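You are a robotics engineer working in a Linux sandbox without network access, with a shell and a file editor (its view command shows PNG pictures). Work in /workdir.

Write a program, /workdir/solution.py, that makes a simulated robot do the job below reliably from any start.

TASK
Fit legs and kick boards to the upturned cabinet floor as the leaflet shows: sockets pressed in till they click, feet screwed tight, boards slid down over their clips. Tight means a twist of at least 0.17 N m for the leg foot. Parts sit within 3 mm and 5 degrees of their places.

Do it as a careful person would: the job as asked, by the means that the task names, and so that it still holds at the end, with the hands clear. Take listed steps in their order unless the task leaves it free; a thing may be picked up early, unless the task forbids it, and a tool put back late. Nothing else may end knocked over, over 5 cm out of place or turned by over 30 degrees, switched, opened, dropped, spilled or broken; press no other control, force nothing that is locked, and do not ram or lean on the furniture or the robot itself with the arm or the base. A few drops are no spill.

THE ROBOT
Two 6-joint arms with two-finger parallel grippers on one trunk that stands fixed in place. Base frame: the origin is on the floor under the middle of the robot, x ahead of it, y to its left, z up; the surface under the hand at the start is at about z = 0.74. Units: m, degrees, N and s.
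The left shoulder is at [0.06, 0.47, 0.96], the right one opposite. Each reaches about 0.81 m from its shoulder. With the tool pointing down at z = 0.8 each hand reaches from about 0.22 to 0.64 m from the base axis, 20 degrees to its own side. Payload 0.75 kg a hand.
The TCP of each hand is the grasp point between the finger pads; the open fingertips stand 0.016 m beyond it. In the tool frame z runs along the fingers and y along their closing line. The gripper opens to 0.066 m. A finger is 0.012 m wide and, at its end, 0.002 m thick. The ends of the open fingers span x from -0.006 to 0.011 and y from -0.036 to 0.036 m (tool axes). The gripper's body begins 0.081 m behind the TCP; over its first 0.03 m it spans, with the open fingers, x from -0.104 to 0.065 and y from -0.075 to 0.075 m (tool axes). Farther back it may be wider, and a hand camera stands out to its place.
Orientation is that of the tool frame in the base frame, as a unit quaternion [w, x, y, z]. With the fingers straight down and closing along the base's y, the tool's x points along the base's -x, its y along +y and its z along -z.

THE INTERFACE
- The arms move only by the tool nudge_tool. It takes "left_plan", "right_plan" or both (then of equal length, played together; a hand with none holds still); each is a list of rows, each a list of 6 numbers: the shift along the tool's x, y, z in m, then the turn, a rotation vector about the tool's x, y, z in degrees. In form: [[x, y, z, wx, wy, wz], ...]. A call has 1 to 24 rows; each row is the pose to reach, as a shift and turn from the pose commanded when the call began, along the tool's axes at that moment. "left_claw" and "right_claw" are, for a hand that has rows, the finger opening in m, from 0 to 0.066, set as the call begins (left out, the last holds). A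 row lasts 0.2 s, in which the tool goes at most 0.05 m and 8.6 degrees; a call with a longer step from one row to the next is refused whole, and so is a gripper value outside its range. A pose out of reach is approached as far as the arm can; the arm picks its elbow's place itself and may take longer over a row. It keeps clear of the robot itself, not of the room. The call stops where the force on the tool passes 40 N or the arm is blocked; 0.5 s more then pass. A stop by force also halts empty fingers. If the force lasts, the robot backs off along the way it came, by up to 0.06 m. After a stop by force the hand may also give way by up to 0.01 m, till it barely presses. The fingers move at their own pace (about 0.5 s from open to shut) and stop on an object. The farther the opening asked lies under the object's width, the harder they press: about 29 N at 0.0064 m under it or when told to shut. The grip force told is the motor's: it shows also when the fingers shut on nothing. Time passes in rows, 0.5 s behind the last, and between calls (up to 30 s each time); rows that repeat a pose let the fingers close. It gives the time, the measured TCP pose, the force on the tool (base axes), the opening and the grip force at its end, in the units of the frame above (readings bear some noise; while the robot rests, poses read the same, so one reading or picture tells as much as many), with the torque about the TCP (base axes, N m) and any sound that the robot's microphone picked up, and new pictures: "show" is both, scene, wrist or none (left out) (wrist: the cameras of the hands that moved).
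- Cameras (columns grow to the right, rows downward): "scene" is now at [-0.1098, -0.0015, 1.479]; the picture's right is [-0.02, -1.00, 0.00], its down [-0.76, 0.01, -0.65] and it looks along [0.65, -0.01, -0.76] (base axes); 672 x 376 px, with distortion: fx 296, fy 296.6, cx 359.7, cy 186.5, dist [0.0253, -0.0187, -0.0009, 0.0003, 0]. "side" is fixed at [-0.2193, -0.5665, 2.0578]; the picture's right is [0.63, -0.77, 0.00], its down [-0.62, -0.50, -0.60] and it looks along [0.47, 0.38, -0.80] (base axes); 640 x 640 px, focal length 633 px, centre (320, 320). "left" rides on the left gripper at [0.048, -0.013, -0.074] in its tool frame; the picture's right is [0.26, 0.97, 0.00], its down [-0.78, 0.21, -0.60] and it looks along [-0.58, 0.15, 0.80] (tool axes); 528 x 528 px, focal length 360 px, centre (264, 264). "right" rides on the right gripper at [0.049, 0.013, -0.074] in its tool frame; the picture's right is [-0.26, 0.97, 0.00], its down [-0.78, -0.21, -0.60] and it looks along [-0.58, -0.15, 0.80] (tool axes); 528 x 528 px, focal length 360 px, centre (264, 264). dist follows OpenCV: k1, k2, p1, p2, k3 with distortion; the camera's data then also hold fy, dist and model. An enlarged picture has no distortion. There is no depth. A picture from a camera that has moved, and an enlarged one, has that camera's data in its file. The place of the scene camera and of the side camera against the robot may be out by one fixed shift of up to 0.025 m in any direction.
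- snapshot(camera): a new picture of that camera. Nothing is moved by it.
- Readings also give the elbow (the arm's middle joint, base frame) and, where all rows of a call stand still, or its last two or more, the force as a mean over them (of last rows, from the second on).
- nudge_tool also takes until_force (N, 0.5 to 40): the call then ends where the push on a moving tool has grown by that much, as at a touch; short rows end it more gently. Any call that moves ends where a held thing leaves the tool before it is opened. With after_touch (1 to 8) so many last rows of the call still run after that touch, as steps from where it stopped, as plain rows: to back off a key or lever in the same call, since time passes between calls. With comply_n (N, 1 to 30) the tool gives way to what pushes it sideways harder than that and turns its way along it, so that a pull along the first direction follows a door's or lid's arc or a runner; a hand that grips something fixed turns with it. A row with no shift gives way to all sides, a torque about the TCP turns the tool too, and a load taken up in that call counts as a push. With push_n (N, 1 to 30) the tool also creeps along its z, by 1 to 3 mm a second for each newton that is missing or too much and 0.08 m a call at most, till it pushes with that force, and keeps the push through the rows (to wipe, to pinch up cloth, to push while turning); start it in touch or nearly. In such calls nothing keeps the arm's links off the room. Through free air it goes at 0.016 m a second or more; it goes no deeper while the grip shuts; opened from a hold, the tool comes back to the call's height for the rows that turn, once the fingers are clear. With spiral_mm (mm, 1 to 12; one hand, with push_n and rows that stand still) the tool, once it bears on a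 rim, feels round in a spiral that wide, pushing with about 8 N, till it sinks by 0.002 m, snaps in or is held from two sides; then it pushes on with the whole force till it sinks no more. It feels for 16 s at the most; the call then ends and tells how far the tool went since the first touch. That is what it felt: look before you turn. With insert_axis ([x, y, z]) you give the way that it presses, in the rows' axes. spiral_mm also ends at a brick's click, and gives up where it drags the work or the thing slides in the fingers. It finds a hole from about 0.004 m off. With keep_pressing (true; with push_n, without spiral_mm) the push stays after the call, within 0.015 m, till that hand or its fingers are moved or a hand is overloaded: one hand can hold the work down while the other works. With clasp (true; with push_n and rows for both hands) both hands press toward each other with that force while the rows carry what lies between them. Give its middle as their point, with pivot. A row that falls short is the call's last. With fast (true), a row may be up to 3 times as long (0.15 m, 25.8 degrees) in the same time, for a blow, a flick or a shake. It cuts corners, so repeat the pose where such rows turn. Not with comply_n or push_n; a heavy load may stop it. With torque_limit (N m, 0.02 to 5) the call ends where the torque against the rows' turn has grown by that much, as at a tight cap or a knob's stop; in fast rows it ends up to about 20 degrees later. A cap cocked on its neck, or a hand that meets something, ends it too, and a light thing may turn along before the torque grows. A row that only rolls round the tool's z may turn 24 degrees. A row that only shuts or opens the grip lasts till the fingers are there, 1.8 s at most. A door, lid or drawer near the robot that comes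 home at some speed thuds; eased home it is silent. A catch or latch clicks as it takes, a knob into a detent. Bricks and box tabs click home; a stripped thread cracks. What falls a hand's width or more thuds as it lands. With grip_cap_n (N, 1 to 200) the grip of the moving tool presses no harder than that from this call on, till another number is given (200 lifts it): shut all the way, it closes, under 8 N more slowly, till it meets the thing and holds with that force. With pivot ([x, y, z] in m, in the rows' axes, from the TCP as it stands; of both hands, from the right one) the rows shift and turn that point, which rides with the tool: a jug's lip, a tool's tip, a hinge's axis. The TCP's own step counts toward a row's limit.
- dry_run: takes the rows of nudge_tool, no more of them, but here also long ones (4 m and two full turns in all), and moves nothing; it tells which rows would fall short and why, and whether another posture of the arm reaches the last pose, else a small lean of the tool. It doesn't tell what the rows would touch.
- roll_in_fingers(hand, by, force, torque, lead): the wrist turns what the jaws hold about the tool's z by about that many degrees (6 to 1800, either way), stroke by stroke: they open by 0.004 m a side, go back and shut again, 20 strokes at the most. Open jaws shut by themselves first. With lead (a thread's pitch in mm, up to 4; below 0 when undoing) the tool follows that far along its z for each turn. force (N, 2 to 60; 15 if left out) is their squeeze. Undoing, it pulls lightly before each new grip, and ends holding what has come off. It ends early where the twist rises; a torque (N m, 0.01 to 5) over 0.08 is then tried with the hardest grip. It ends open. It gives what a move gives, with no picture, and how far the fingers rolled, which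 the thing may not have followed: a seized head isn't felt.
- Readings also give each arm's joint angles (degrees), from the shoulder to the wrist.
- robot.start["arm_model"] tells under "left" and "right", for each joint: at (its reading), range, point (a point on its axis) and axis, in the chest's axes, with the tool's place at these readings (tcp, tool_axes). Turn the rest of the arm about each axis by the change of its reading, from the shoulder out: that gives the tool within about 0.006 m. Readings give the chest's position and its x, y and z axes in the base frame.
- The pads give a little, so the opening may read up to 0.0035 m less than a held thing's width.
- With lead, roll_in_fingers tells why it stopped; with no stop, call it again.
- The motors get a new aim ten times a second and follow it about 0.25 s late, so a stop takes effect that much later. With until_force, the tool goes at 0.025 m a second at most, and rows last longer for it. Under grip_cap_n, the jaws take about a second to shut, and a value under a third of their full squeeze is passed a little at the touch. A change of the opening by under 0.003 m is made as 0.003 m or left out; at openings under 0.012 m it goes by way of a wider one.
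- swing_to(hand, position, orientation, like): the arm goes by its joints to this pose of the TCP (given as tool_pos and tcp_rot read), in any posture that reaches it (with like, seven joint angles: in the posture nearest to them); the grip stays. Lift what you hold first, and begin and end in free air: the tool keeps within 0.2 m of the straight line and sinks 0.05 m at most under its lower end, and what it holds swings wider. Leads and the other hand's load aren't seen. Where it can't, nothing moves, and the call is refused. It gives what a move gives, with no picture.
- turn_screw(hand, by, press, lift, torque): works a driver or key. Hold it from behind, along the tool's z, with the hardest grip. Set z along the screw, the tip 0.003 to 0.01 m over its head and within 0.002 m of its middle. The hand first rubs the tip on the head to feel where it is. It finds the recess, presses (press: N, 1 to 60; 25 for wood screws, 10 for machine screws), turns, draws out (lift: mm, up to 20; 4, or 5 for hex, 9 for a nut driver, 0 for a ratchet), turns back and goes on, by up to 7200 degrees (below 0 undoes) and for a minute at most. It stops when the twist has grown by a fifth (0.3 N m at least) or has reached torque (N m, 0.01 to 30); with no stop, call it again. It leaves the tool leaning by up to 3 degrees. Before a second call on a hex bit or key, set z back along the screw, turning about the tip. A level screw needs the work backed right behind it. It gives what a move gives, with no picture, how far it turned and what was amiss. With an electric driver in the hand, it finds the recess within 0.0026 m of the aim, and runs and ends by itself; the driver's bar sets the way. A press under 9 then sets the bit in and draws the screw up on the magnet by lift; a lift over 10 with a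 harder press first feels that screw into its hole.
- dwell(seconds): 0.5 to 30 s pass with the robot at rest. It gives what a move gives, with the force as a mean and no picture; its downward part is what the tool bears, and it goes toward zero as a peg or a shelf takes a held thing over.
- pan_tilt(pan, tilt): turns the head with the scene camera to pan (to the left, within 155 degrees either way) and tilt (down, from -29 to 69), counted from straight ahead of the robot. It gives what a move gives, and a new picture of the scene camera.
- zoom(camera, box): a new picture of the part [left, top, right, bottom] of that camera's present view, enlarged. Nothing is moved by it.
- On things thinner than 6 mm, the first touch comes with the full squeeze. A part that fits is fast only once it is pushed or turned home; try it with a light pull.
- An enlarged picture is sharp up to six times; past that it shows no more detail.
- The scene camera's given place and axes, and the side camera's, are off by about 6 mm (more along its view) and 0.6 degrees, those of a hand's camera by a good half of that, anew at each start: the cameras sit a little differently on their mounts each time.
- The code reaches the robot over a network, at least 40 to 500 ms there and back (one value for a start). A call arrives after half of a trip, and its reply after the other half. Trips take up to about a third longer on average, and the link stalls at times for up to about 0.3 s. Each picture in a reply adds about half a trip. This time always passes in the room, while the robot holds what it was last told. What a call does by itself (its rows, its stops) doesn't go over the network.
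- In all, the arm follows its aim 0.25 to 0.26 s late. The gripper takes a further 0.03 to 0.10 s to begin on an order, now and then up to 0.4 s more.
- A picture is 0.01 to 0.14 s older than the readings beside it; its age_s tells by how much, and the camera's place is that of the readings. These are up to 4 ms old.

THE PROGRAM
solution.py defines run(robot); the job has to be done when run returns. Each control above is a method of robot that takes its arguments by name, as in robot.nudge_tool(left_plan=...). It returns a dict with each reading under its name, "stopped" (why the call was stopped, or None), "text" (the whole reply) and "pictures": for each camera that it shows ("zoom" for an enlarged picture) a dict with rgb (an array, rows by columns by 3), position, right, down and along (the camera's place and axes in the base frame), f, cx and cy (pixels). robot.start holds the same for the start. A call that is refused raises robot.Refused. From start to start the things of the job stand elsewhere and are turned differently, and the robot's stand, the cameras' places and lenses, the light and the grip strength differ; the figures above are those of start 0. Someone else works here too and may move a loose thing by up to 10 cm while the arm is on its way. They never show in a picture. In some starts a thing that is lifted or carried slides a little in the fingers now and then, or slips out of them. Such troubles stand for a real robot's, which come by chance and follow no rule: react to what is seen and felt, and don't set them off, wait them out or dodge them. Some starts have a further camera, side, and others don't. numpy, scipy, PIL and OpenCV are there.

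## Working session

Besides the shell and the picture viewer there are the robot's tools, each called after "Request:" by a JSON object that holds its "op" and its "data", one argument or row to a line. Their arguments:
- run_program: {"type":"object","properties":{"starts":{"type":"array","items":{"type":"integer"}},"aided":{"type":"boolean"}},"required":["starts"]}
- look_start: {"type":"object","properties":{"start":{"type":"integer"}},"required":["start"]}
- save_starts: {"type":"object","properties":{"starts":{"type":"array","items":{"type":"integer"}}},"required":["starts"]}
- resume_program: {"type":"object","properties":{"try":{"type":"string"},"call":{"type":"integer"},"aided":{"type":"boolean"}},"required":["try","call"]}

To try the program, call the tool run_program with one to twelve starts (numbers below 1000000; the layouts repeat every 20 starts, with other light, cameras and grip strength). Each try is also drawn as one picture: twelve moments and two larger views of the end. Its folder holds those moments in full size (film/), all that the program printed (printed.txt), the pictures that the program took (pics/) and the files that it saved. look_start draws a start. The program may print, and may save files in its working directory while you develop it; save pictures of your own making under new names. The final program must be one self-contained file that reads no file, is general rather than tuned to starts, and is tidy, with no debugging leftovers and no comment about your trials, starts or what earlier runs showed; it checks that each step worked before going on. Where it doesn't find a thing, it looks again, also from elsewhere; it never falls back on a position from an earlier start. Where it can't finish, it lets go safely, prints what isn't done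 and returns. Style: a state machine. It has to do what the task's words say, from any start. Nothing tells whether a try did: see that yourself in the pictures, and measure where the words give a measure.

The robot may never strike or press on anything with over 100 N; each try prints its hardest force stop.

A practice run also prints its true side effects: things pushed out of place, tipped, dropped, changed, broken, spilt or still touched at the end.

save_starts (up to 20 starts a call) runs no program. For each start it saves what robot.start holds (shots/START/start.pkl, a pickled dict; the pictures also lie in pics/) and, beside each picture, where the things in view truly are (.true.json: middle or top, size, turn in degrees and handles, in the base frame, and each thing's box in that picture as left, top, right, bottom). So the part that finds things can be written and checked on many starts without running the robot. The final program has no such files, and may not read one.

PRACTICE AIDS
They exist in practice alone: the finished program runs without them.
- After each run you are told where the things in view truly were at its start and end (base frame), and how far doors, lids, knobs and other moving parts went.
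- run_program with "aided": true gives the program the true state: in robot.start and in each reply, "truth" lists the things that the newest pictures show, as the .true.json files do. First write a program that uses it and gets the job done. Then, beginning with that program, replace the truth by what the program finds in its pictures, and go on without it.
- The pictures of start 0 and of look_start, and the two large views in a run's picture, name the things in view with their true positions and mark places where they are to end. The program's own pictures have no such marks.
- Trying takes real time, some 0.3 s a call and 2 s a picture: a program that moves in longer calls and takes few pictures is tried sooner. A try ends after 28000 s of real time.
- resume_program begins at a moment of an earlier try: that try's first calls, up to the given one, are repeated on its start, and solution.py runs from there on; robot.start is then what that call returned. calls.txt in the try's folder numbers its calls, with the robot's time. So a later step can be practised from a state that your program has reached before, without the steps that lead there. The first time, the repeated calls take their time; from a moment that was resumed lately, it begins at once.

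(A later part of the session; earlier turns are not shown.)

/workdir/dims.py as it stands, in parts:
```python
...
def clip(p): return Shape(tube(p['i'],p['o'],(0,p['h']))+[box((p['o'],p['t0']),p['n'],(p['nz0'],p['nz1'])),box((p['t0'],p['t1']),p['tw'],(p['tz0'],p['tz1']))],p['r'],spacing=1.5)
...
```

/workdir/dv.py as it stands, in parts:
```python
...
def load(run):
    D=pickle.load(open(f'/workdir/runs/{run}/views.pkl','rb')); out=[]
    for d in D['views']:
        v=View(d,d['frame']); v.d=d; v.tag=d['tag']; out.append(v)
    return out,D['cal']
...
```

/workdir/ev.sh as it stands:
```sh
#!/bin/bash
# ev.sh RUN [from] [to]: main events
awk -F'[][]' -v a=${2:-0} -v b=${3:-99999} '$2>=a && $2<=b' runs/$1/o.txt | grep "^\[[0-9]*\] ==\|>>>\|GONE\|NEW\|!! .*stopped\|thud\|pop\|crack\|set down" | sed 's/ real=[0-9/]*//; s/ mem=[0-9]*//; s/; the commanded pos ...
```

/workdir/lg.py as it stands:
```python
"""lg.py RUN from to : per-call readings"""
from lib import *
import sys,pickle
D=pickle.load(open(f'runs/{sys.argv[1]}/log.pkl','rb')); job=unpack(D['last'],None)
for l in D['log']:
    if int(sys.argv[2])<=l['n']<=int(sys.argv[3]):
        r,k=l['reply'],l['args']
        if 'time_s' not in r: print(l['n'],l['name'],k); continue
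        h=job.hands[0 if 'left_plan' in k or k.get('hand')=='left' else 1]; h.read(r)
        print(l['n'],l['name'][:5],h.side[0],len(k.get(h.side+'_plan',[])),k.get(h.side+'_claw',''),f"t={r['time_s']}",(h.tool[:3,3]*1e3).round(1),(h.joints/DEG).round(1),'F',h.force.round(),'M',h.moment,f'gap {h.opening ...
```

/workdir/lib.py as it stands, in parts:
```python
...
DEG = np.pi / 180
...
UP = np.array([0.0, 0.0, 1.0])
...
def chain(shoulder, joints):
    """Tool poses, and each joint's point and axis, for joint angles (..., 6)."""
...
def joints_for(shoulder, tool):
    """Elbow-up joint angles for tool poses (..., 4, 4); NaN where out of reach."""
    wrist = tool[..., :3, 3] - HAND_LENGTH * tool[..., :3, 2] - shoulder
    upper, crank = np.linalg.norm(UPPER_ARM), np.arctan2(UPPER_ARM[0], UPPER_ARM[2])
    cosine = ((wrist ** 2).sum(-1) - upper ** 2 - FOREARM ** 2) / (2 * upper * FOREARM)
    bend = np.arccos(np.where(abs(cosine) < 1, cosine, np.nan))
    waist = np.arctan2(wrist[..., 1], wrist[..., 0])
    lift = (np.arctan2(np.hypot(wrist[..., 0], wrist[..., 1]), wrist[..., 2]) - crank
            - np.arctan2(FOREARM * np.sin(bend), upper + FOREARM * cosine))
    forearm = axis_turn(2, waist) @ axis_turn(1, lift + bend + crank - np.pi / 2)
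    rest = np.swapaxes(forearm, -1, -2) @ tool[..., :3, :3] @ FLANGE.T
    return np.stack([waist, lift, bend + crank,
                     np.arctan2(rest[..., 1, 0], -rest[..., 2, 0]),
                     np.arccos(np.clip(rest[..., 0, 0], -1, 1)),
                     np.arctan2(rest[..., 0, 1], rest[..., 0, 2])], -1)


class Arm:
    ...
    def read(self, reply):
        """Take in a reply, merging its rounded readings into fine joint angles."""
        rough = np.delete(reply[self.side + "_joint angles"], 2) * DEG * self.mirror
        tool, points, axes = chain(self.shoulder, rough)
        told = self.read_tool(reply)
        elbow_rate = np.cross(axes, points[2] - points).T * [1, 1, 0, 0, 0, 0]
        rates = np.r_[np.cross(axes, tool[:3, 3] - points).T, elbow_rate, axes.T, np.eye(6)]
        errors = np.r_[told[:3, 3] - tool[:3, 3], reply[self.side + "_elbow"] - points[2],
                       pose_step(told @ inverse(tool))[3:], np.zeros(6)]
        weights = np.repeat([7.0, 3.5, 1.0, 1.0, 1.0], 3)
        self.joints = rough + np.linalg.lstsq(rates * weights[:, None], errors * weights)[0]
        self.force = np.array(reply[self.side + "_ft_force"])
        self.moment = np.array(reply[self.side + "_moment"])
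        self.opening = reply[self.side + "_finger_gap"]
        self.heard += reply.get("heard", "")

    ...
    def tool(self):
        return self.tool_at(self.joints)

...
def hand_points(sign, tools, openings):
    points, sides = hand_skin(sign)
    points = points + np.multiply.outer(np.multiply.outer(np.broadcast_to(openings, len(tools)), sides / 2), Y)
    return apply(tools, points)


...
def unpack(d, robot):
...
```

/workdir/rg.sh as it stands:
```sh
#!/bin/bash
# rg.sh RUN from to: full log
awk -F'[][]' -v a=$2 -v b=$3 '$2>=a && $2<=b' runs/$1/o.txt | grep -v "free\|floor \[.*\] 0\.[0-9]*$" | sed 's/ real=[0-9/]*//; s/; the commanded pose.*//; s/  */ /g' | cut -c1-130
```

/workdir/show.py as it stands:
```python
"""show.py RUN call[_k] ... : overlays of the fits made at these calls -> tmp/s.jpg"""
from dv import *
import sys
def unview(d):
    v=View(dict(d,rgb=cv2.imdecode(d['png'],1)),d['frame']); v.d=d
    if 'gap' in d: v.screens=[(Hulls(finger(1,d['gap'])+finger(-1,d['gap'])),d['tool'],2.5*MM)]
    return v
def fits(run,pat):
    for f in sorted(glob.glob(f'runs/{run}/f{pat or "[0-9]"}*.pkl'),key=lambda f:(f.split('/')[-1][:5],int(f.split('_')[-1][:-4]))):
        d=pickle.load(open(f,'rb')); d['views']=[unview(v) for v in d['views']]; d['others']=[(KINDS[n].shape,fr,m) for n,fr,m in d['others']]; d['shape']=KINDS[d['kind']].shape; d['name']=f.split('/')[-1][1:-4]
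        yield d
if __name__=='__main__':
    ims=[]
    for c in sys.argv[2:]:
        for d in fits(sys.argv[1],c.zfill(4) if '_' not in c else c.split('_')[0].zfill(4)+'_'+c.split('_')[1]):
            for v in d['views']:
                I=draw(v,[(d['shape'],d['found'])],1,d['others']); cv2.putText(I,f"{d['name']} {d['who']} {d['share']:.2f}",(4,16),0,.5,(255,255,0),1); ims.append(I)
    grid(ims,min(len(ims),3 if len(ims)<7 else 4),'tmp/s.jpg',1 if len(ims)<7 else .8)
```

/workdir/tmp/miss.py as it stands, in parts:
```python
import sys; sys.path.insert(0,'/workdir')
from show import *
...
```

```bash
cd /workdir && cat > tmp/selfc.py <<'EOF'
import sys; sys.path.insert(0,'/workdir')
from lib import *
import pickle,glob,re
rows=[]; why=collections.Counter()
for f in sorted(glob.glob('runs/02[5-9]_start*/log.pkl')):
    D=pickle.load(open(f,'rb'))
    try: job=unpack(D['last'],None)
    except Exception as e: continue
    for l in D['log']:
        r=l['reply']
        for h in job.hands:
            if h.side+'_plan' not in l['args']: continue
            k=[v for a,v in r.items() if 'out of reach' in a and h.side in a]
            if k: why[(f[5:16],re.sub(r'[\d.]+','',k[0])[:70])]+=1
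            q=np.delete(r[h.side+'_joint angles'],2)*DEG*h.mirror
            if q[2]>130*DEG or k: rows.append((h.sign,q,bool(k) and 'body' in k[0],f[5:16],l['n']))
for k,v in why.items(): print(k,v)
def seg(P,a,b):
    t=np.clip((P-a)@(b-a)/((b-a)@(b-a)),0,1); return np.linalg.norm(P-a-t[:,None]*(b-a),axis=1).min()
out=[]
for sign,q,bad,run,n in rows:
    sh=np.array([.06,.47*sign,.96]); tool,pts,_=chain(sh,q); P=hand_points(sign,tool[None],0.06)[0]
    out.append((bad,q[2]/DEG,seg(P,sh-.2*UP,sh)*1e3,seg(P,sh,pts[2])*1e3,np.linalg.norm(pts[3]-sh)*1e3,*(q/DEG)[[1,3,4,5]]))
out=np.array(out)
b=out[out[:,0]>0]; print(np.unique((b/3).round()*3,axis=0)[::2]); g=out[out[:,0]==0]
print(len(g)); print(g[np.argsort(g[:,2])][::25][:22].round())
EOF
python3 tmp/selfc.py
```

```text
('025_start3/', 'row  (row : joint  at its end ( is at the shoulder); short by  m and  ') 1
('028_start21', "row  (row : the arm would meet the robot's body; short by  m and  degr") 4
('029_start34', "row  (row : the arm would meet the robot's body; short by  m and  degr") 151
[[   0.   69.  471.  258.  531.   48.  -60.   69.  -66.]
 [   0.  159.   48.   48.  165.  -30.  -39.   33. -120.]
 [   0.  159.   48.   48.  165.  -30.  -36.   36. -120.]
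 [   0.  159.   60.   60.  168.  -24.  -54.   51.  -93.]
 [   0.  159.   60.   63.  165.  -27.  -54.   54.  -90.]
 [   0.  159.   60.   63.  168.  -24.  -54.   54.  -93.]
 [   0.  159.   60.   63.  171.  -24.  -54.   54.  -93.]
 [   0.  159.   63.   63.  168.  -24.  -54.   54.  -93.]
 [   0.  159.   63.   63.  171.  -24.  -54.   51.  -93.]
 [   0.  159.   63.   66.  168.  -27.  -54.   54.  -90.]
 [   0.  159.   63.   66.  171.  -24.  -54.   54.  -93.]
 [   0.  162.  108.   99.  147.  -12.  -66.   42.   84.]
 [   0.  165.   93.   87.  132.   -9.  -81.   18.  102.]
 [   0.  165.   96.   87.  135.  -12.  -78.   18.   99.]]
308
[[   0.  160.   47.   47.  164.  -29.  -37.   34. -122.]
 [   0.  159.   59.   60.  167.  -25.  -54.   52.  -93.]
 [   0.  159.   59.   60.  168.  -25.  -54.   53.  -93.]
 [   0.  159.   59.   61.  168.  -25.  -54.   52.  -92.]
 [   0.  159.   60.   61.  168.  -24.  -54.   53.  -92.]
 [   0.  159.   60.   62.  168.  -24.  -54.   53.  -92.]
 [   0.  160.   61.   63.  165.  -26.  -55.   53.  -90.]
 [   0.  164.  103.   96.  144.  -13.  -66.   40.   84.]
 [   0.  141.  136.  135.  260.  -27.  -29.   70.  -61.]
 [   0.  134.  138.  128.  290.  -45.  -40.   90. -105.]
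 [   0.  142.  180.  185.  254.    2.  -26.   33.   84.]
 [   0.  136.  209.  203.  283.    8.    2.   37.   41.]
 [   0.  131.  260.  218.  304.    9.  -40.   29.   80.]]
```

```bash
cd /workdir && ./rg.sh 029_start41 372 414; ./ev.sh 029_start41 560 900 | head -30
```

```text
[372] seen [0.4 0.5 0. 0. 0. 0.3] 0.86
[377] in hand [-1.01 0.52 0.47 -0.14 -0.35 -0.11] gap 52.4 0.81
[379] in hand [ 0.04 -0.02 -0.07 0.19 -0. 0.04] gap 52.4 0.83
[380] guide post [ 0. -0.1 -0.1] [-0.3 0. -0.3] 0.74
[380] entry [ 0.02 -0.14 -0.09 -0.29] tilt 20 [-59. 44. 62. 19. 64. -66.]
[381] to 0.0 F0: [0.5 1.6 0.4 0.2 0.2 0.2] [-1. 1. 1.]
[382] to 0.0 F0: [ 0.3 -0.4 5.5 -0. -0.2 -0.1] [1. 1. 2.]
[383] to -5.5 F1: [ 0.3 -0.8 -4.2 -0.1 -0.3 -0.2] [ 0. -1. 2.]
[384] to -8.2 F3: [ -1.1 -0.2 -11.8 0.2 0.2 -0.2] [-1. 0. 2.]
[385] to -31.8 F0: [ 0.3 -1.1 -29.3 -0.1 -0.2 -0.4] [ 1. -2. 2.]
[386] to -41.9 F0: [ 1.8 -0.8 -30.1 -0.1 -0.8 -0.2] [-2. 1. 14.]
[387] to -41.9 F4: [ 1.8 -0.7 -30.2 -0.1 -0.9 -0.2] [-4. 7. 17.]
[388] to -41.9 F9: [ 2.1 -0.8 -30.3 -0.1 -0.9 -0.1] [-2. 2. 22.]
[389] to -41.9 F3: [ 2.2 -0.9 -30.2 -0.1 -0.9 -0.1] [-5. 4. 17.]
[390] to 0.0 F0: [ 2.1 -0.8 -30.1 -0.1 -0.8 -0.2] [-2. 1. 6.]
[390] >>> Setback: the clip stuck on its way down.
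[391] set down at [353. 115. 758.]
[394] in hand [ 0.33 0.07 3.44 -0.75 0.23 -0.11] gap 52.4 0.85
[395] to 0.0 F0: [ 1.3 -2.9 1.7 -0.4 -0.2 -0.3] [ 0. -0. 1.]
[396] to 0.0 F0: [-0.3 2.2 -0.9 0.2 -0.1 0.1] [-0. 0. 2.]
[397] to -2.5 F0: [ 0. 1.4 -0.2 0.1 -0.3 -0.1] [-2. 4. 9.]
[404] == inspect t=927 mem=358
[407] gauge clip 2.0 0.49
[412] == foot #12 left at [ 344. -161. 759.] tilt 40 cost 2.8 t=945 mem=358
[602] == foot #14 right at [ 472. -162.  767.] tilt 50 cost 1.5 t=1444
[626] == fasten t=1500
[684] == foot #15 right at [ 676. -185.  759.] tilt 35 cost 1.6 t=1637
[708] == fasten t=1691
[770] == long board #16 right at [ 415. -238.  785.] tilt 30 cost 1.2 t=1846
[773] == long board #16 right at [ 410. -236.  793.] tilt 30 cost 1.1 t=1857
[784]  the clip was not made out past the long board.
[785]   set down at [293. 180. 740.]
[797] == inspect t=1912
[807] == long board #16 left at [289. 180. 785.] tilt 0 cost 0.3 t=1936
[835]  the long board stuck on its way down.
[836]   set down at [398. 400. 740.]
[847] == inspect t=2026
[858] == long board #16 left at [397. 396. 785.] tilt 20 cost 0.5 t=2052
[890]  the long board stuck on its way down.
[891]   set down at [398. 400. 740.]
```

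```bash
cd /workdir && ./rg.sh 029_start41 270 371 | grep -v "in hand\|seen" | cut -c1-100 | head -60; python3 show.py 029_start41 380 407 394 784
```

```text
[277] guide socket [0. 0.5 0.6] [ 0. 0. -0.1] 0.84
[277] entry [ 0.02 0.54 0.57 -0.11] tilt 50 [-40. 35. 92. -69. 40. 99.]
[278] to 0.0 F0: [0.3 1.1 1.7 0.2 0.2 0.3] [-0. 0. 1.]
[279] to -5.5 F1: [ 1.2 -0.4 -5. -0.1 -0.5 0. ] [ 2. -2. 1.]
[280] to -24.6 F0: [ 1.8 -0.8 -23.4 -0.3 -0.3 0.1] [1. 2. 1.]
[281] to -24.6 F3: [ 1.4 -0.3 -24.3 -0.1 -0.3 -0.2] [-3. 1. 5.]
[282] to 0.0 F0: [ 1.9 -0.9 -24.1 -0.2 -0.4 -0.1] [-0. 2. 3.]
[285] gauge post 0.2 0.84
[290] == clip #8 left at [333. 314. 747.] tilt 5 cost 0.6 t=652 mem=358
[300] guide post [ 0.2 0.2 -0.6] [-0. -0. 0.1] 0.67
[300] entry [ 0.16 0.21 -0.63 0.11] tilt 5 [-40. 25. 95. 4. 57. -43.]
[301] to 0.0 F0: [-0.5 -0.2 3.2 -0.2 -0.1 -0.4] [ 1. -0. 1.]
[302] to -5.5 F1: [-0.9 0.4 -5.4 0.2 0.2 -0.1] [-0. -0. 1.]
[303] to -25.4 F0: [ 0.2 -0.6 -25.7 0.1 0.1 -0.1] [ 0. -0. 1.]
[304] to -45.7 F0: [ 0.6 -0.5 -46. 0.1 0.1 0. ] [ 0. -0. 2.]
[305] to -55.4 F0: [ 0.2 -0.1 -55.3 0.1 0.2 0.2] [-0. 0. 5.]
[306] to -55.4 F3: [ 0.3 -0. -55.3 0.1 0.1 0.2] [-1. 0. 9.]
[307] to 0.0 F0: [ 0.4 0.3 -55.3 0.3 0.1 0. ] [ 0. -0. 4.]
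[310] gauge clip 0.5 0.90
[314] == clip #9 left at [532. 632. 747.] tilt 10 cost 0.6 t=705 mem=358
[326] guide post [ 0.4 -0.1 0.2] [ 0.2 0. -0.1] 0.70
[326] entry [ 0.39 -0.15 0.2 -0.1 ] tilt 9 [-55. 47. 55. 9. 73. -58.]
[327] to 0.0 F0: [ 0.6 0.8 1.6 0.1 -0. 0.1] [ 1. -1. 2.]
[328] to -5.5 F1: [ 0.1 -0.2 -5.5 -0.1 0.1 0.1] [0. 1. 1.]
[329] to -25.5 F0: [ 0. -0.6 -24. -0.1 0.1 0.2] [ 1. -1. 2.]
[330] to -44.0 F0: [ -0.2 -0.1 -41.7 -0.1 0. 0.1] [ 0. -0. 1.]
[331] to -56.2 F0: [ 0. -0.2 -54.7 0. 0.1 0.1] [0. 1. 2.]
[332] to -56.2 F3: [ -0.1 -0.1 -56.2 -0.1 -0.2 -0.2] [ 2. -4. 8.]
[333] to 0.0 F0: [ -0.2 -0. -56.1 -0.1 -0.2 -0.2] [-0. 0. 4.]
[336] gauge clip 0.4 0.89
[341] == clip #10 left at [536. 481. 747.] tilt 40 cost 1.1 t=765 mem=358
[354] guide post [0.1 1.7 0.4] [-0.8 0. 1.1] 0.68
[354] entry [0.06 1.71 0.38 1.08] tilt 40 [-34. 56. 47. -38. 59. 69.]
[355] to 0.0 F0: [-0.9 0.1 2.4 -0. 0.1 -0. ] [ 2. -2. 1.]
[356] to -5.5 F1: [ 0.4 -0.3 -7.1 -0.2 0. 0.2] [ 1. -0. 2.]
[357] to -27.1 F0: [ 1. -0.7 -25.3 -0.1 0.1 0.2] [ 1. -0. 2.]
[358] to -45.3 F0: [ 1.9 -1.5 -42.2 -0.2 -0.5 0.1] [0. 0. 1.]
[359] to -56.4 F0: [ 2. -1.8 -51.4 -0.4 -0.7 0.2] [ 0. -1. 1.]
[360] to -56.4 F0: [ 1.4 -1.6 -55.3 -0.3 -0.4 0.2] [-4. 3. 3.]
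[361] to -56.4 F3: [ 1.7 -1.9 -55.8 -0.1 -0.2 -0.3] [-6. 5. 6.]
[362] to 0.0 F0: [ 2.3 -2.7 -56.1 -0.2 -0.2 -0.3] [-2. 1. 1.]
[365] gauge clip 0.8 0.90
[370] == clip #11 left at [690. 475. 747.] tilt 20 cost 1.2 t=831 mem=358
```

View /workdir/tmp/s.jpg

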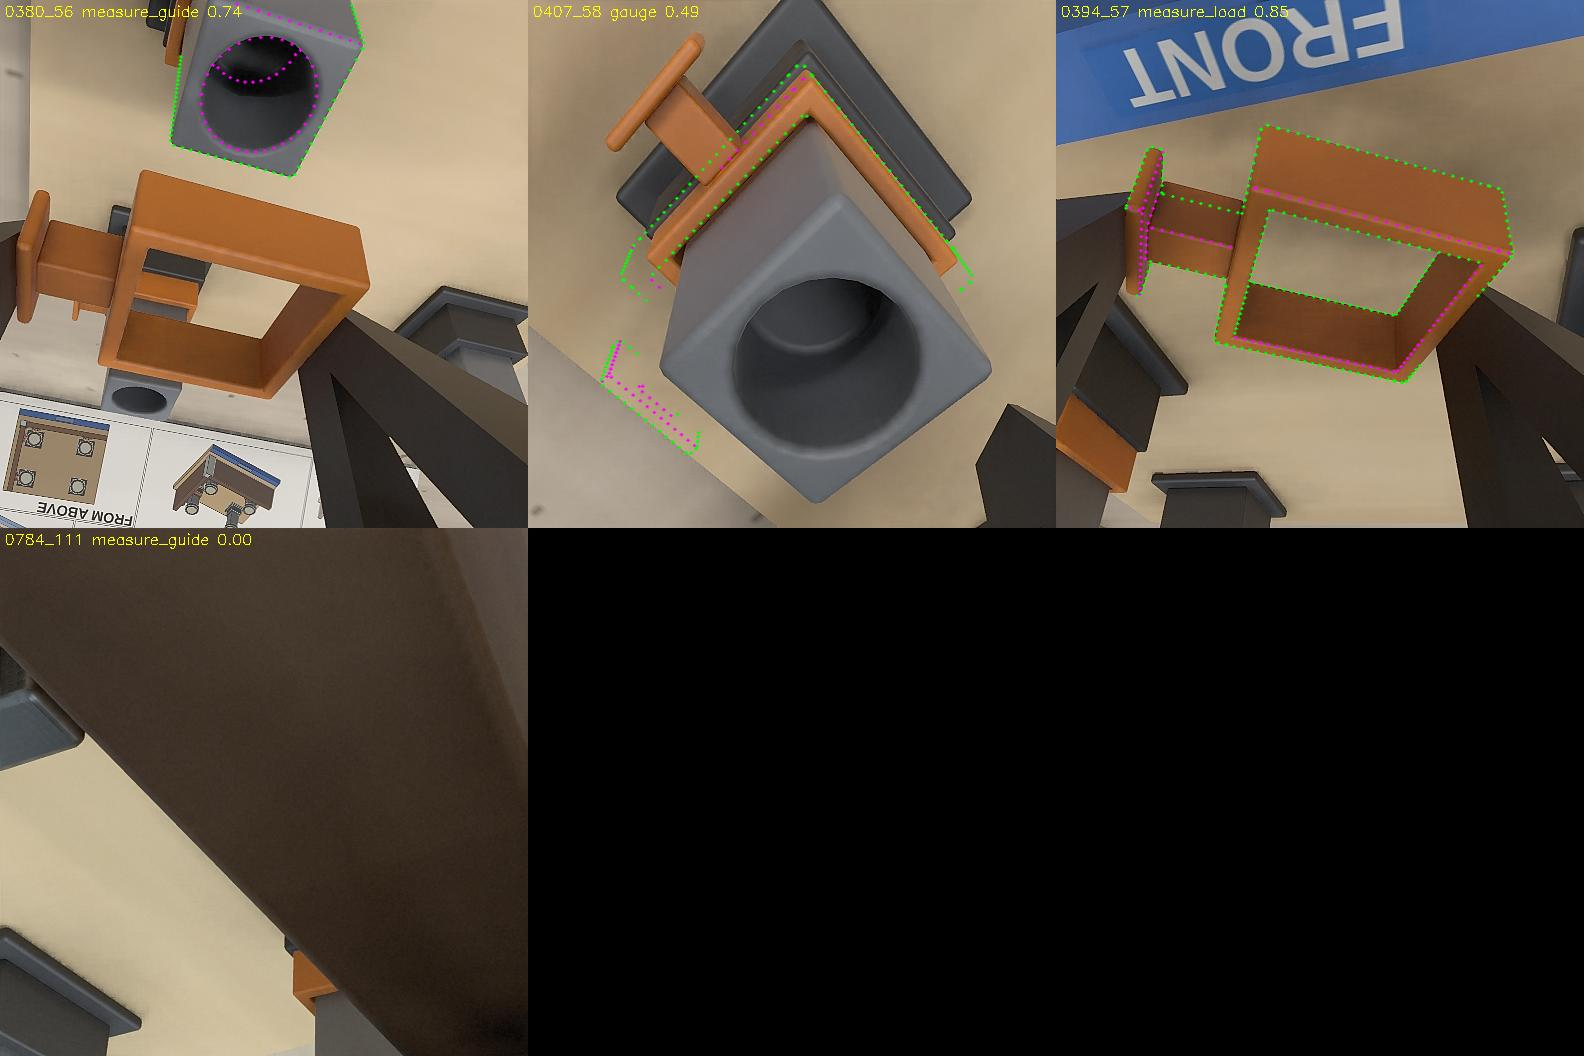

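```bash
cd /workdir
cat runs/02[7-9]_start*/o.txt | grep " gauge " | sed 's/^\[[0-9]*\] *gauge //; s/ board/B/; s/corner //' | awk '{k=$1; s=$NF; if ($2=="nan") k=k"-nan"; a[k]=a[k]" "s} END {for (k in a) print k, a[k]}' | python3 -c "
import sys,numpy as np
for l in sys.stdin:
    k,*v=l.split(); v=np.array(v,float); print(k,len(v),np.percentile(v,[0,3,10,50,100]))"
grep -h "held thing left" runs/029_start*/o.txt | grep ">>>" | cut -c1-60; n=$(grep "held thing left" runs/029_start41/o.txt | grep ">>>" | head -1 | sed 's/\].*//; s/\[//'); ./rg.sh 029_start41 $((n-8)) $((n+12)); python3 lg.py 029_start41 $((n-4)) $((n+3)) | cut -c1-170; grep -h "meet\|out of reach" runs/028_start21/o.txt | head -3
```

```text
clip 96 [0.37  0.471 0.73  0.86  0.93 ]
7.8 1 [0.7 0.7 0.7 0.7 0.7]
5.5 2 [0.67   0.6712 0.674  0.69   0.71  ]
0.4 3 [0.72   0.7218 0.726  0.75   0.84  ]
10.4 1 [0.67 0.67 0.67 0.67 0.67]
2.8 1 [0.7 0.7 0.7 0.7 0.7]
12.4 2 [0.65   0.6509 0.653  0.665  0.68  ]
0.5 1 [0.83 0.83 0.83 0.83 0.83]
1.0 2 [0.66  0.666 0.68  0.76  0.86 ]
clip-nan 1 [0.42 0.42 0.42 0.42 0.42]
longB-nan 29 [0.12   0.1284 0.14   0.18   0.57  ]
9.0 1 [0.69 0.69 0.69 0.69 0.69]
0.6 1 [0.86 0.86 0.86 0.86 0.86]
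12.5 2 [0.65   0.6503 0.651  0.655  0.66  ]
1.1 2 [0.69  0.693 0.7   0.74  0.79 ]
trim-nan 32 [0.19   0.1993 0.21   0.255  0.46  ]
1.2 1 [0.8 0.8 0.8 0.8 0.8]
-0.2 1 [0.69 0.69 0.69 0.69 0.69]
5.8 1 [0.7 0.7 0.7 0.7 0.7]
0.7 4 [0.69   0.6909 0.693  0.71   0.79  ]
longB 36 [0.64   0.7035 0.81   0.9    0.92  ]
12.7 1 [0.68 0.68 0.68 0.68 0.68]
0.8 2 [0.69   0.6963 0.711  0.795  0.9   ]
foot 219 [0.63 0.64 0.65 0.68 0.79]
1.4 1 [0.75 0.75 0.75 0.75 0.75]
6.5 1 [0.73 0.73 0.73 0.73 0.73]
8.8 1 [0.72 0.72 0.72 0.72 0.72]
9.3 2 [0.69   0.6903 0.691  0.695  0.7   ]
0.9 2 [0.71   0.7154 0.728  0.8    0.89  ]
socket-nan 2 [0.04   0.0421 0.047  0.075  0.11  ]
9.4 1 [0.74 0.74 0.74 0.74 0.74]
3.8 3 [0.68   0.6806 0.682  0.69   0.75  ]
foot-nan 1 [0.52 0.52 0.52 0.52 0.52]
9.5 1 [0.69 0.69 0.69 0.69 0.69]
6.7 1 [0.68 0.68 0.68 0.68 0.68]
7.2 1 [0.74 0.74 0.74 0.74 0.74]
trim 2 [0.27   0.2754 0.288  0.36   0.45  ]
4.5 1 [0.77 0.77 0.77 0.77 0.77]
11.3 1 [0.68 0.68 0.68 0.68 0.68]
1.7 2 [0.7    0.7057 0.719  0.795  0.89  ]
1.8 1 [0.84 0.84 0.84 0.84 0.84]
0.0 1 [0.68 0.68 0.68 0.68 0.68]
2.3 1 [0.76 0.76 0.76 0.76 0.76]
6.9 1 [0.71 0.71 0.71 0.71 0.71]
shortB 35 [0.49   0.7508 0.83   0.88   0.92  ]
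shortB-nan 11 [0.11 0.11 0.11 0.14 0.23]
1.9 1 [0.78 0.78 0.78 0.78 0.78]
0.1 1 [0.74 0.74 0.74 0.74 0.74]
post 25 [0.74   0.7472 0.75   0.8    0.89  ]
10.2 1 [0.67 0.67 0.67 0.67 0.67]
2.6 2 [0.68 0.68 0.68 0.68 0.68]
3.1 1 [0.73 0.73 0.73 0.73 0.73]
8.2 2 [0.66   0.6609 0.663  0.675  0.69  ]
0.3 2 [0.78  0.783 0.79  0.83  0.88 ]
[74] >>> Setback: the right arm was stopped in row 15 (right
[2770] >>> Setback: the right arm was stopped in row 6 (righ
[1005] >>> Setback: the left arm was stopped in row 8 (left 
[1630] >>> Setback: the left arm was stopped in row 10 (left
[997] to -31.7 F0: [ 2.4 -0.6 -28.9 -0.2 -0.3 0. ] [-1. 1. 4.]
[998] to -40.9 F0: [ 4.6 -2.5 -28.2 -0.7 -0.9 0. ] [-1. 2. 14.]
[999] to -40.9 F4: [ 5.1 -2.3 -28.4 -0.8 -1. 0.1] [ 0. 2. 18.]
[1000] to -40.9 F9: [ 3.7 1.7 -31.3 0. -0.7 -0. ] [-1. 3. 22.]
[1001] to -43.3 F3: [ 5.6 1.8 -31. -0.3 -0.7 0.2] [-4. 6. 20.]
[1002] to 0.0 F0: [ 5.6 1.7 -30.9 -0.2 -0.5 0.3] [-1. 1. 4.]
[1002] >>> Setback: the long board stuck on its way down.
[1003] set down at [369. 398. 740.]
[1005] !! nudge_tool thud stopped in row 8 (left hand): the held thing left the tool
[1005] >>> Setback: the left arm was stopped in row 8 (left hand): the held thing left the tool
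[1017] NEW [('long b', 389, 351, 0.78, 'up')] missing []
[1017] == inspect t=2399 mem=836
1001 nudge l 3  t=2375.9 [367.8 143.4 850. ] [-45.9  25.9  95.4  -1.7  56.6  45.5] F [-4.  6. 20.] M [0.18 0.37 0.03] gap 15.9 24.9 
1002 nudge l 2  t=2377.2 [367.8 143.3 850.1] [-45.9  26.   95.2  -1.9  56.8  45.5] F [-1.  1.  4.] M [-0.04  0.04 -0.03] gap 15.7 25.7 
1003 nudge l 18  t=2381.6 [367.2 143.6 946.5] [-46.   19.   86.4  -1.5  73.2  44.6] F [ 0. -0. -6.] M [ 0.03 -0.01 -0.02] gap 15.7 25.0 
1004 nudge l 21  t=2388.5 [387.2 293.3 994.5] [-29.    3.   99.2   1.5  76.9 -32.8] F [ 4. -2. -2.] M [-0.02  0.07 -0.04] gap 15.7 25.3 
1005 nudge l 15  t=2391.3 [369.8 372.3 989.6] [-19.1  -5.3 109.9   2.9  74.6 -76.5] F [-1. -0. -0.] M [ 0.07 -0.02  0.02] gap 0.0 19.6 thud
1006 nudge l 4 0.008 t=2392.9 [369.6 373.1 989.5] [-19.1  -5.3 110.    3.1  74.7 -76.5] F [-1.  1. -0.] M [-0.01 -0.03 -0.02] gap 8.1 0.0 
1007 nudge l 8  t=2395.3 [ 370.4  373.9 1035.9] [-19.1  -7.3 103.2   3.3  82.6 -75.9] F [-1. -0. -2.] M [ 0.01 -0.05  0.  ] gap 8.1 0.1 
1008 nudge l 11  t=2398.4 [ 252.8  549.2 1051.6] [ 23.3 -29.4 119.4  -0.8  89.2  23.7] F [2. 1. 2.] M [ 0.04 -0.01  0.02] gap 8.1 0.0 
```

```bash
cd /workdir && cat plan.py par.sh; python3 - <<'EOF'
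import pickle
D=pickle.load(open('runs/028_start21/log.pkl','rb'))
for l in D['log']:
    for k,v in l['reply'].items():
        if 'out of reach' in k: print(l['n'],k[:10],v,l['reply']['right_tool_pos'],l['reply']['left_tool_pos'])
EOF
```

```text
"""offline kinematic run of the whole Job with perfect perception"""
from det import *
import lib, traceback
class Fake:
    start=pickle.load(open('/workdir/shots/0/start.pkl','rb'))
    class Refused(Exception): pass
LOG=[]
class FakeHand(Hand):
    pad=0; rows=0; calls=0; rise=0
    def send(s,aims,claw=None,**k):
        rows=s.rows_to(aims,3 if k.get('fast') else 1); FakeHand.rows+=len(rows); FakeHand.calls+=1+len(rows)//24
        s.aim=aims[-1]; q=s.aim-s.lead(s.aim,s.sense); s.joints=s.aim-s.lead(q,s.sense)
        if claw is not None: s.opening=max(min(claw,OPEN),s.pad)
    def follow(s,path,claw=None,extra=0.):
        if len(path)>8 and s.travelling:
            c=np.array([s.joints,*path]); p=np.linspace(c[:-1],c[1:],6).reshape(-1,6); r=s.room(p).min()
            if r<2*MM: LOG.append(f'[room {r*1e3:.0f}]')
        Hand.follow(s,path,claw,extra)
    travelling=False
    def travel(s,*a):
        s.travelling=True
        try: Hand.travel(s,*a)
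        finally: s.travelling=False
    def swing(s,j): s.aim=j+s.lead(j,0); s.joints=j; s.sense=np.zeros(6)
    def sight(s,t): pass
    def take(s,p):
        s.pad=p.width-.6*MM; Hand.take(s,p); s.pad=0
    def measure_load(s): s.load.frame=s.tool@s.hold
    def check_load(s): pass
    def measure_guide(s,g,m): return np.eye(4)
    def clicked(s): return True
    def yield_to(s,*a,**k): return 0
    def set_down(s,f): LOG.append('down'); Hand.set_down(s,f)
    def gauge(s,t,*a):
        h=s.world.home(t.seat)
        if t.kind is FEET: t.frame=raised(h,max(t.frame[2,3]-h[2,3]-s.rise,0)); s.rise=0
        elif s.tamped: t.frame=h
        s.tamped=False
        return t.frame[2,3]-h[2,3]
    tamped=False
    def tamp(s,t,tool): LOG.append(f'tamp{s.side[0]}{tilt_of(tool):.0f}'); s.tamped=True; Hand.tamp(s,t,tool)
    def turn_wheel(s,tools,sq):
        Hand.turn_wheel(s,tools,sq); s.rise+=len(tools)*5/360*PITCH; return .4 if sq>10 else .1
    def screw(s,f,sw): LOG.append(f'sw{s.side[0]}{len(sw)*5}/{tilt_of(sw[0]):.0f}'); Hand.screw(s,f,sw)
class FakeJob(Job):
    def check(s):
        s.fumbles=0
        for b in s.world.all(*BOARDS):
            if b.seat and not b.shifts: b.fast=False
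        s.clear_for(); return s.choose if s.setbacks<8 else None
    def survey(s): return None
    def fetch(s):
        p=s.pick; n=SEATS.index(s.routes.seat)
        if p.cost>4 or n>15 or s.routes.world is not s.world: LOG.append(f'{p.thing.kind.name[:2]}{n}{p.arm.side[0]}{tilt_of(p.thing.frame@p.approach):.0f}c{p.cost:.0f}')
        else: LOG.append(p.arm.side[0])
        return Job.fetch(s)
def said(*a):
    LOG.append('<<'+str(a[0])+'>>')
    if sys.exc_info()[1] is not None and not isinstance(sys.exc_info()[1],Trouble): LOG.append(traceback.format_exc())
lib.print=said
def make(s):
    V,c=L(s); W=world(s,c); j=FakeJob(Fake); j.hands=[FakeHand(Fake,d['side']) for d in c['arms']]; j.world=W
    for h,d in zip(j.hands,c['arms']): h.__dict__.update(d); h.world=W; h.swing(h.rest); h.parked=True
    return j
if __name__=='__main__':
    for s in map(int,sys.argv[1:]):
        LOG.clear(); FakeHand.rows=FakeHand.calls=0; t0=time.time(); j=make(s); j.run(j.choose)
        print(s,f'{time.time()-t0:.0f}s n={j.fetches} rows={FakeHand.rows} calls={FakeHand.calls}',' '.join(LOG),flush=True)
#!/bin/bash
# par.sh script.py args... : runs the script on two halves of the args
export OMP_NUM_THREADS=1 OPENBLAS_NUM_THREADS=1
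s=$1; shift; a=(); b=(); i=0
for x in "$@"; do if (( i % 2 )); then b+=($x); else a+=($x); fi; i=$((i+1)); done
python3 $s "${a[@]}" > tmp/o1 2>&1 & python3 $s "${b[@]}" > tmp/o2 2>&1; wait; cat tmp/o1 tmp/o2
901 right hand row 15 (row 15: the arm would meet the robot's body; short by 0.008 m and 0.0 degrees) [0.2733, 0.0638, 0.8647] [0.2506, 0.55, 1.0501]
903 right hand row 3 (row 3: the arm would meet the robot's body; short by 0.011 m and 0.0 degrees) [0.274, 0.0642, 0.8624] [0.2506, 0.55, 1.0501]
904 right hand row 3 (row 3: the arm would meet the robot's body; short by 0.011 m and 0.0 degrees) [0.274, 0.0678, 0.8622] [0.2506, 0.55, 1.0501]
905 right hand row 3 (row 3: the arm would meet the robot's body; short by 0.003 m and 0.0 degrees) [0.274, 0.0691, 0.8625] [0.2506, 0.55, 1.0501]
```

```bash
cd /workdir && python3 - <<'EOF'
from lib import *
import pickle,glob
rows=[]
for f in sorted(glob.glob('runs/02[7-9]_start*/log.pkl')):
    D=pickle.load(open(f,'rb'))
    for l in D['log']:
        r=l['reply']
        for side,sign in (('left',1),('right',-1)):
            if side+'_plan' not in l['args']: continue
            q=np.delete(r[side+'_joint angles'],2)*DEG*np.array([-sign,1,1,-sign,1,-sign])
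            if q[2]>150*DEG: continue
            tool,pts,_=chain(np.array([.06,.47*sign,.96]),q)
            if pts[3][0]>.2 and tool[0,3]>.3: continue
            P=hand_points(sign,tool[None],.06)[0]; P=np.r_[P,[pts[3]]]; P=P[abs(P[:,1])<.36]
            if len(P): rows.append([any('out of reach' in k for k in r),*P[P[:,0].argmin()]*1e3,*pts[3]*1e3,l['n']])
rows=np.array(rows); print(rows[np.argsort(rows[:,1])][:60:2].round())
EOF
```

```text
[[   0.  -39. -235. 1190.   78. -263. 1248.  900.]
 [   0.   48. -327. 1109.   90. -329. 1125.  840.]
 [   0.   66. -245. 1194.  186. -264. 1252.  942.]
 [   0.   73.   89. 1062.  110.   58. 1086.  907.]
 [   1.   73.   31.  950.  110.   60.  977.  903.]
 [   1.   74.   91.  954.  111.   60.  977.  904.]
 [   0.   80. -350. 1101.  130. -366. 1221.  931.]
 [   0.   80. -351. 1099.  132. -366. 1219. 1349.]
 [   0.   81. -351. 1101.  132. -368. 1221.  988.]
 [   0.   81. -351. 1100.  132. -368. 1220. 1140.]
 [   0.   82. -350. 1101.  134. -366. 1221. 1007.]
 [   0.   82. -347. 1098.  133. -365. 1218. 1311.]
 [   0.   82. -350. 1101.  132. -370. 1221.  912.]
 [   0.   82. -350. 1099.  132. -367. 1220. 1102.]
 [   0.   83. -351. 1099.  134. -368. 1219. 1197.]
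 [   0.   83. -349. 1099.  135. -364. 1219. 1121.]
 [   0.   84. -349. 1099.  135. -367. 1219. 1216.]
 [   0.   84. -348. 1100.  136. -364. 1221. 1045.]
 [   0.   85. -352. 1101.  137. -371. 1221. 1292.]
 [   0.   87. -349. 1101.  137. -369. 1221. 1083.]
 [   0.   92.   97. 1121.  134.   86. 1135.   50.]
 [   0.   96. -290. 1128.  177. -299. 1248. 1045.]
 [   0.   98.   77.  913.  188.   96. 1012.  995.]
 [   0.  100.  303. 1130.  181.  302. 1250.  493.]
 [   0.  101.  -33. 1145.  144.  -19. 1148.    8.]
 [   0.  101.   77.  947.  189.   95. 1046.  999.]
 [   0.  101.   78.  912.  190.   96. 1011.  997.]
 [   0.  102.   55. 1139.  141.   74. 1151.   53.]
 [   0.  107.  242. 1144.  160.  258. 1250.  584.]
 [   0.  108.  -40. 1119.  150.  -51. 1132.   50.]]
```

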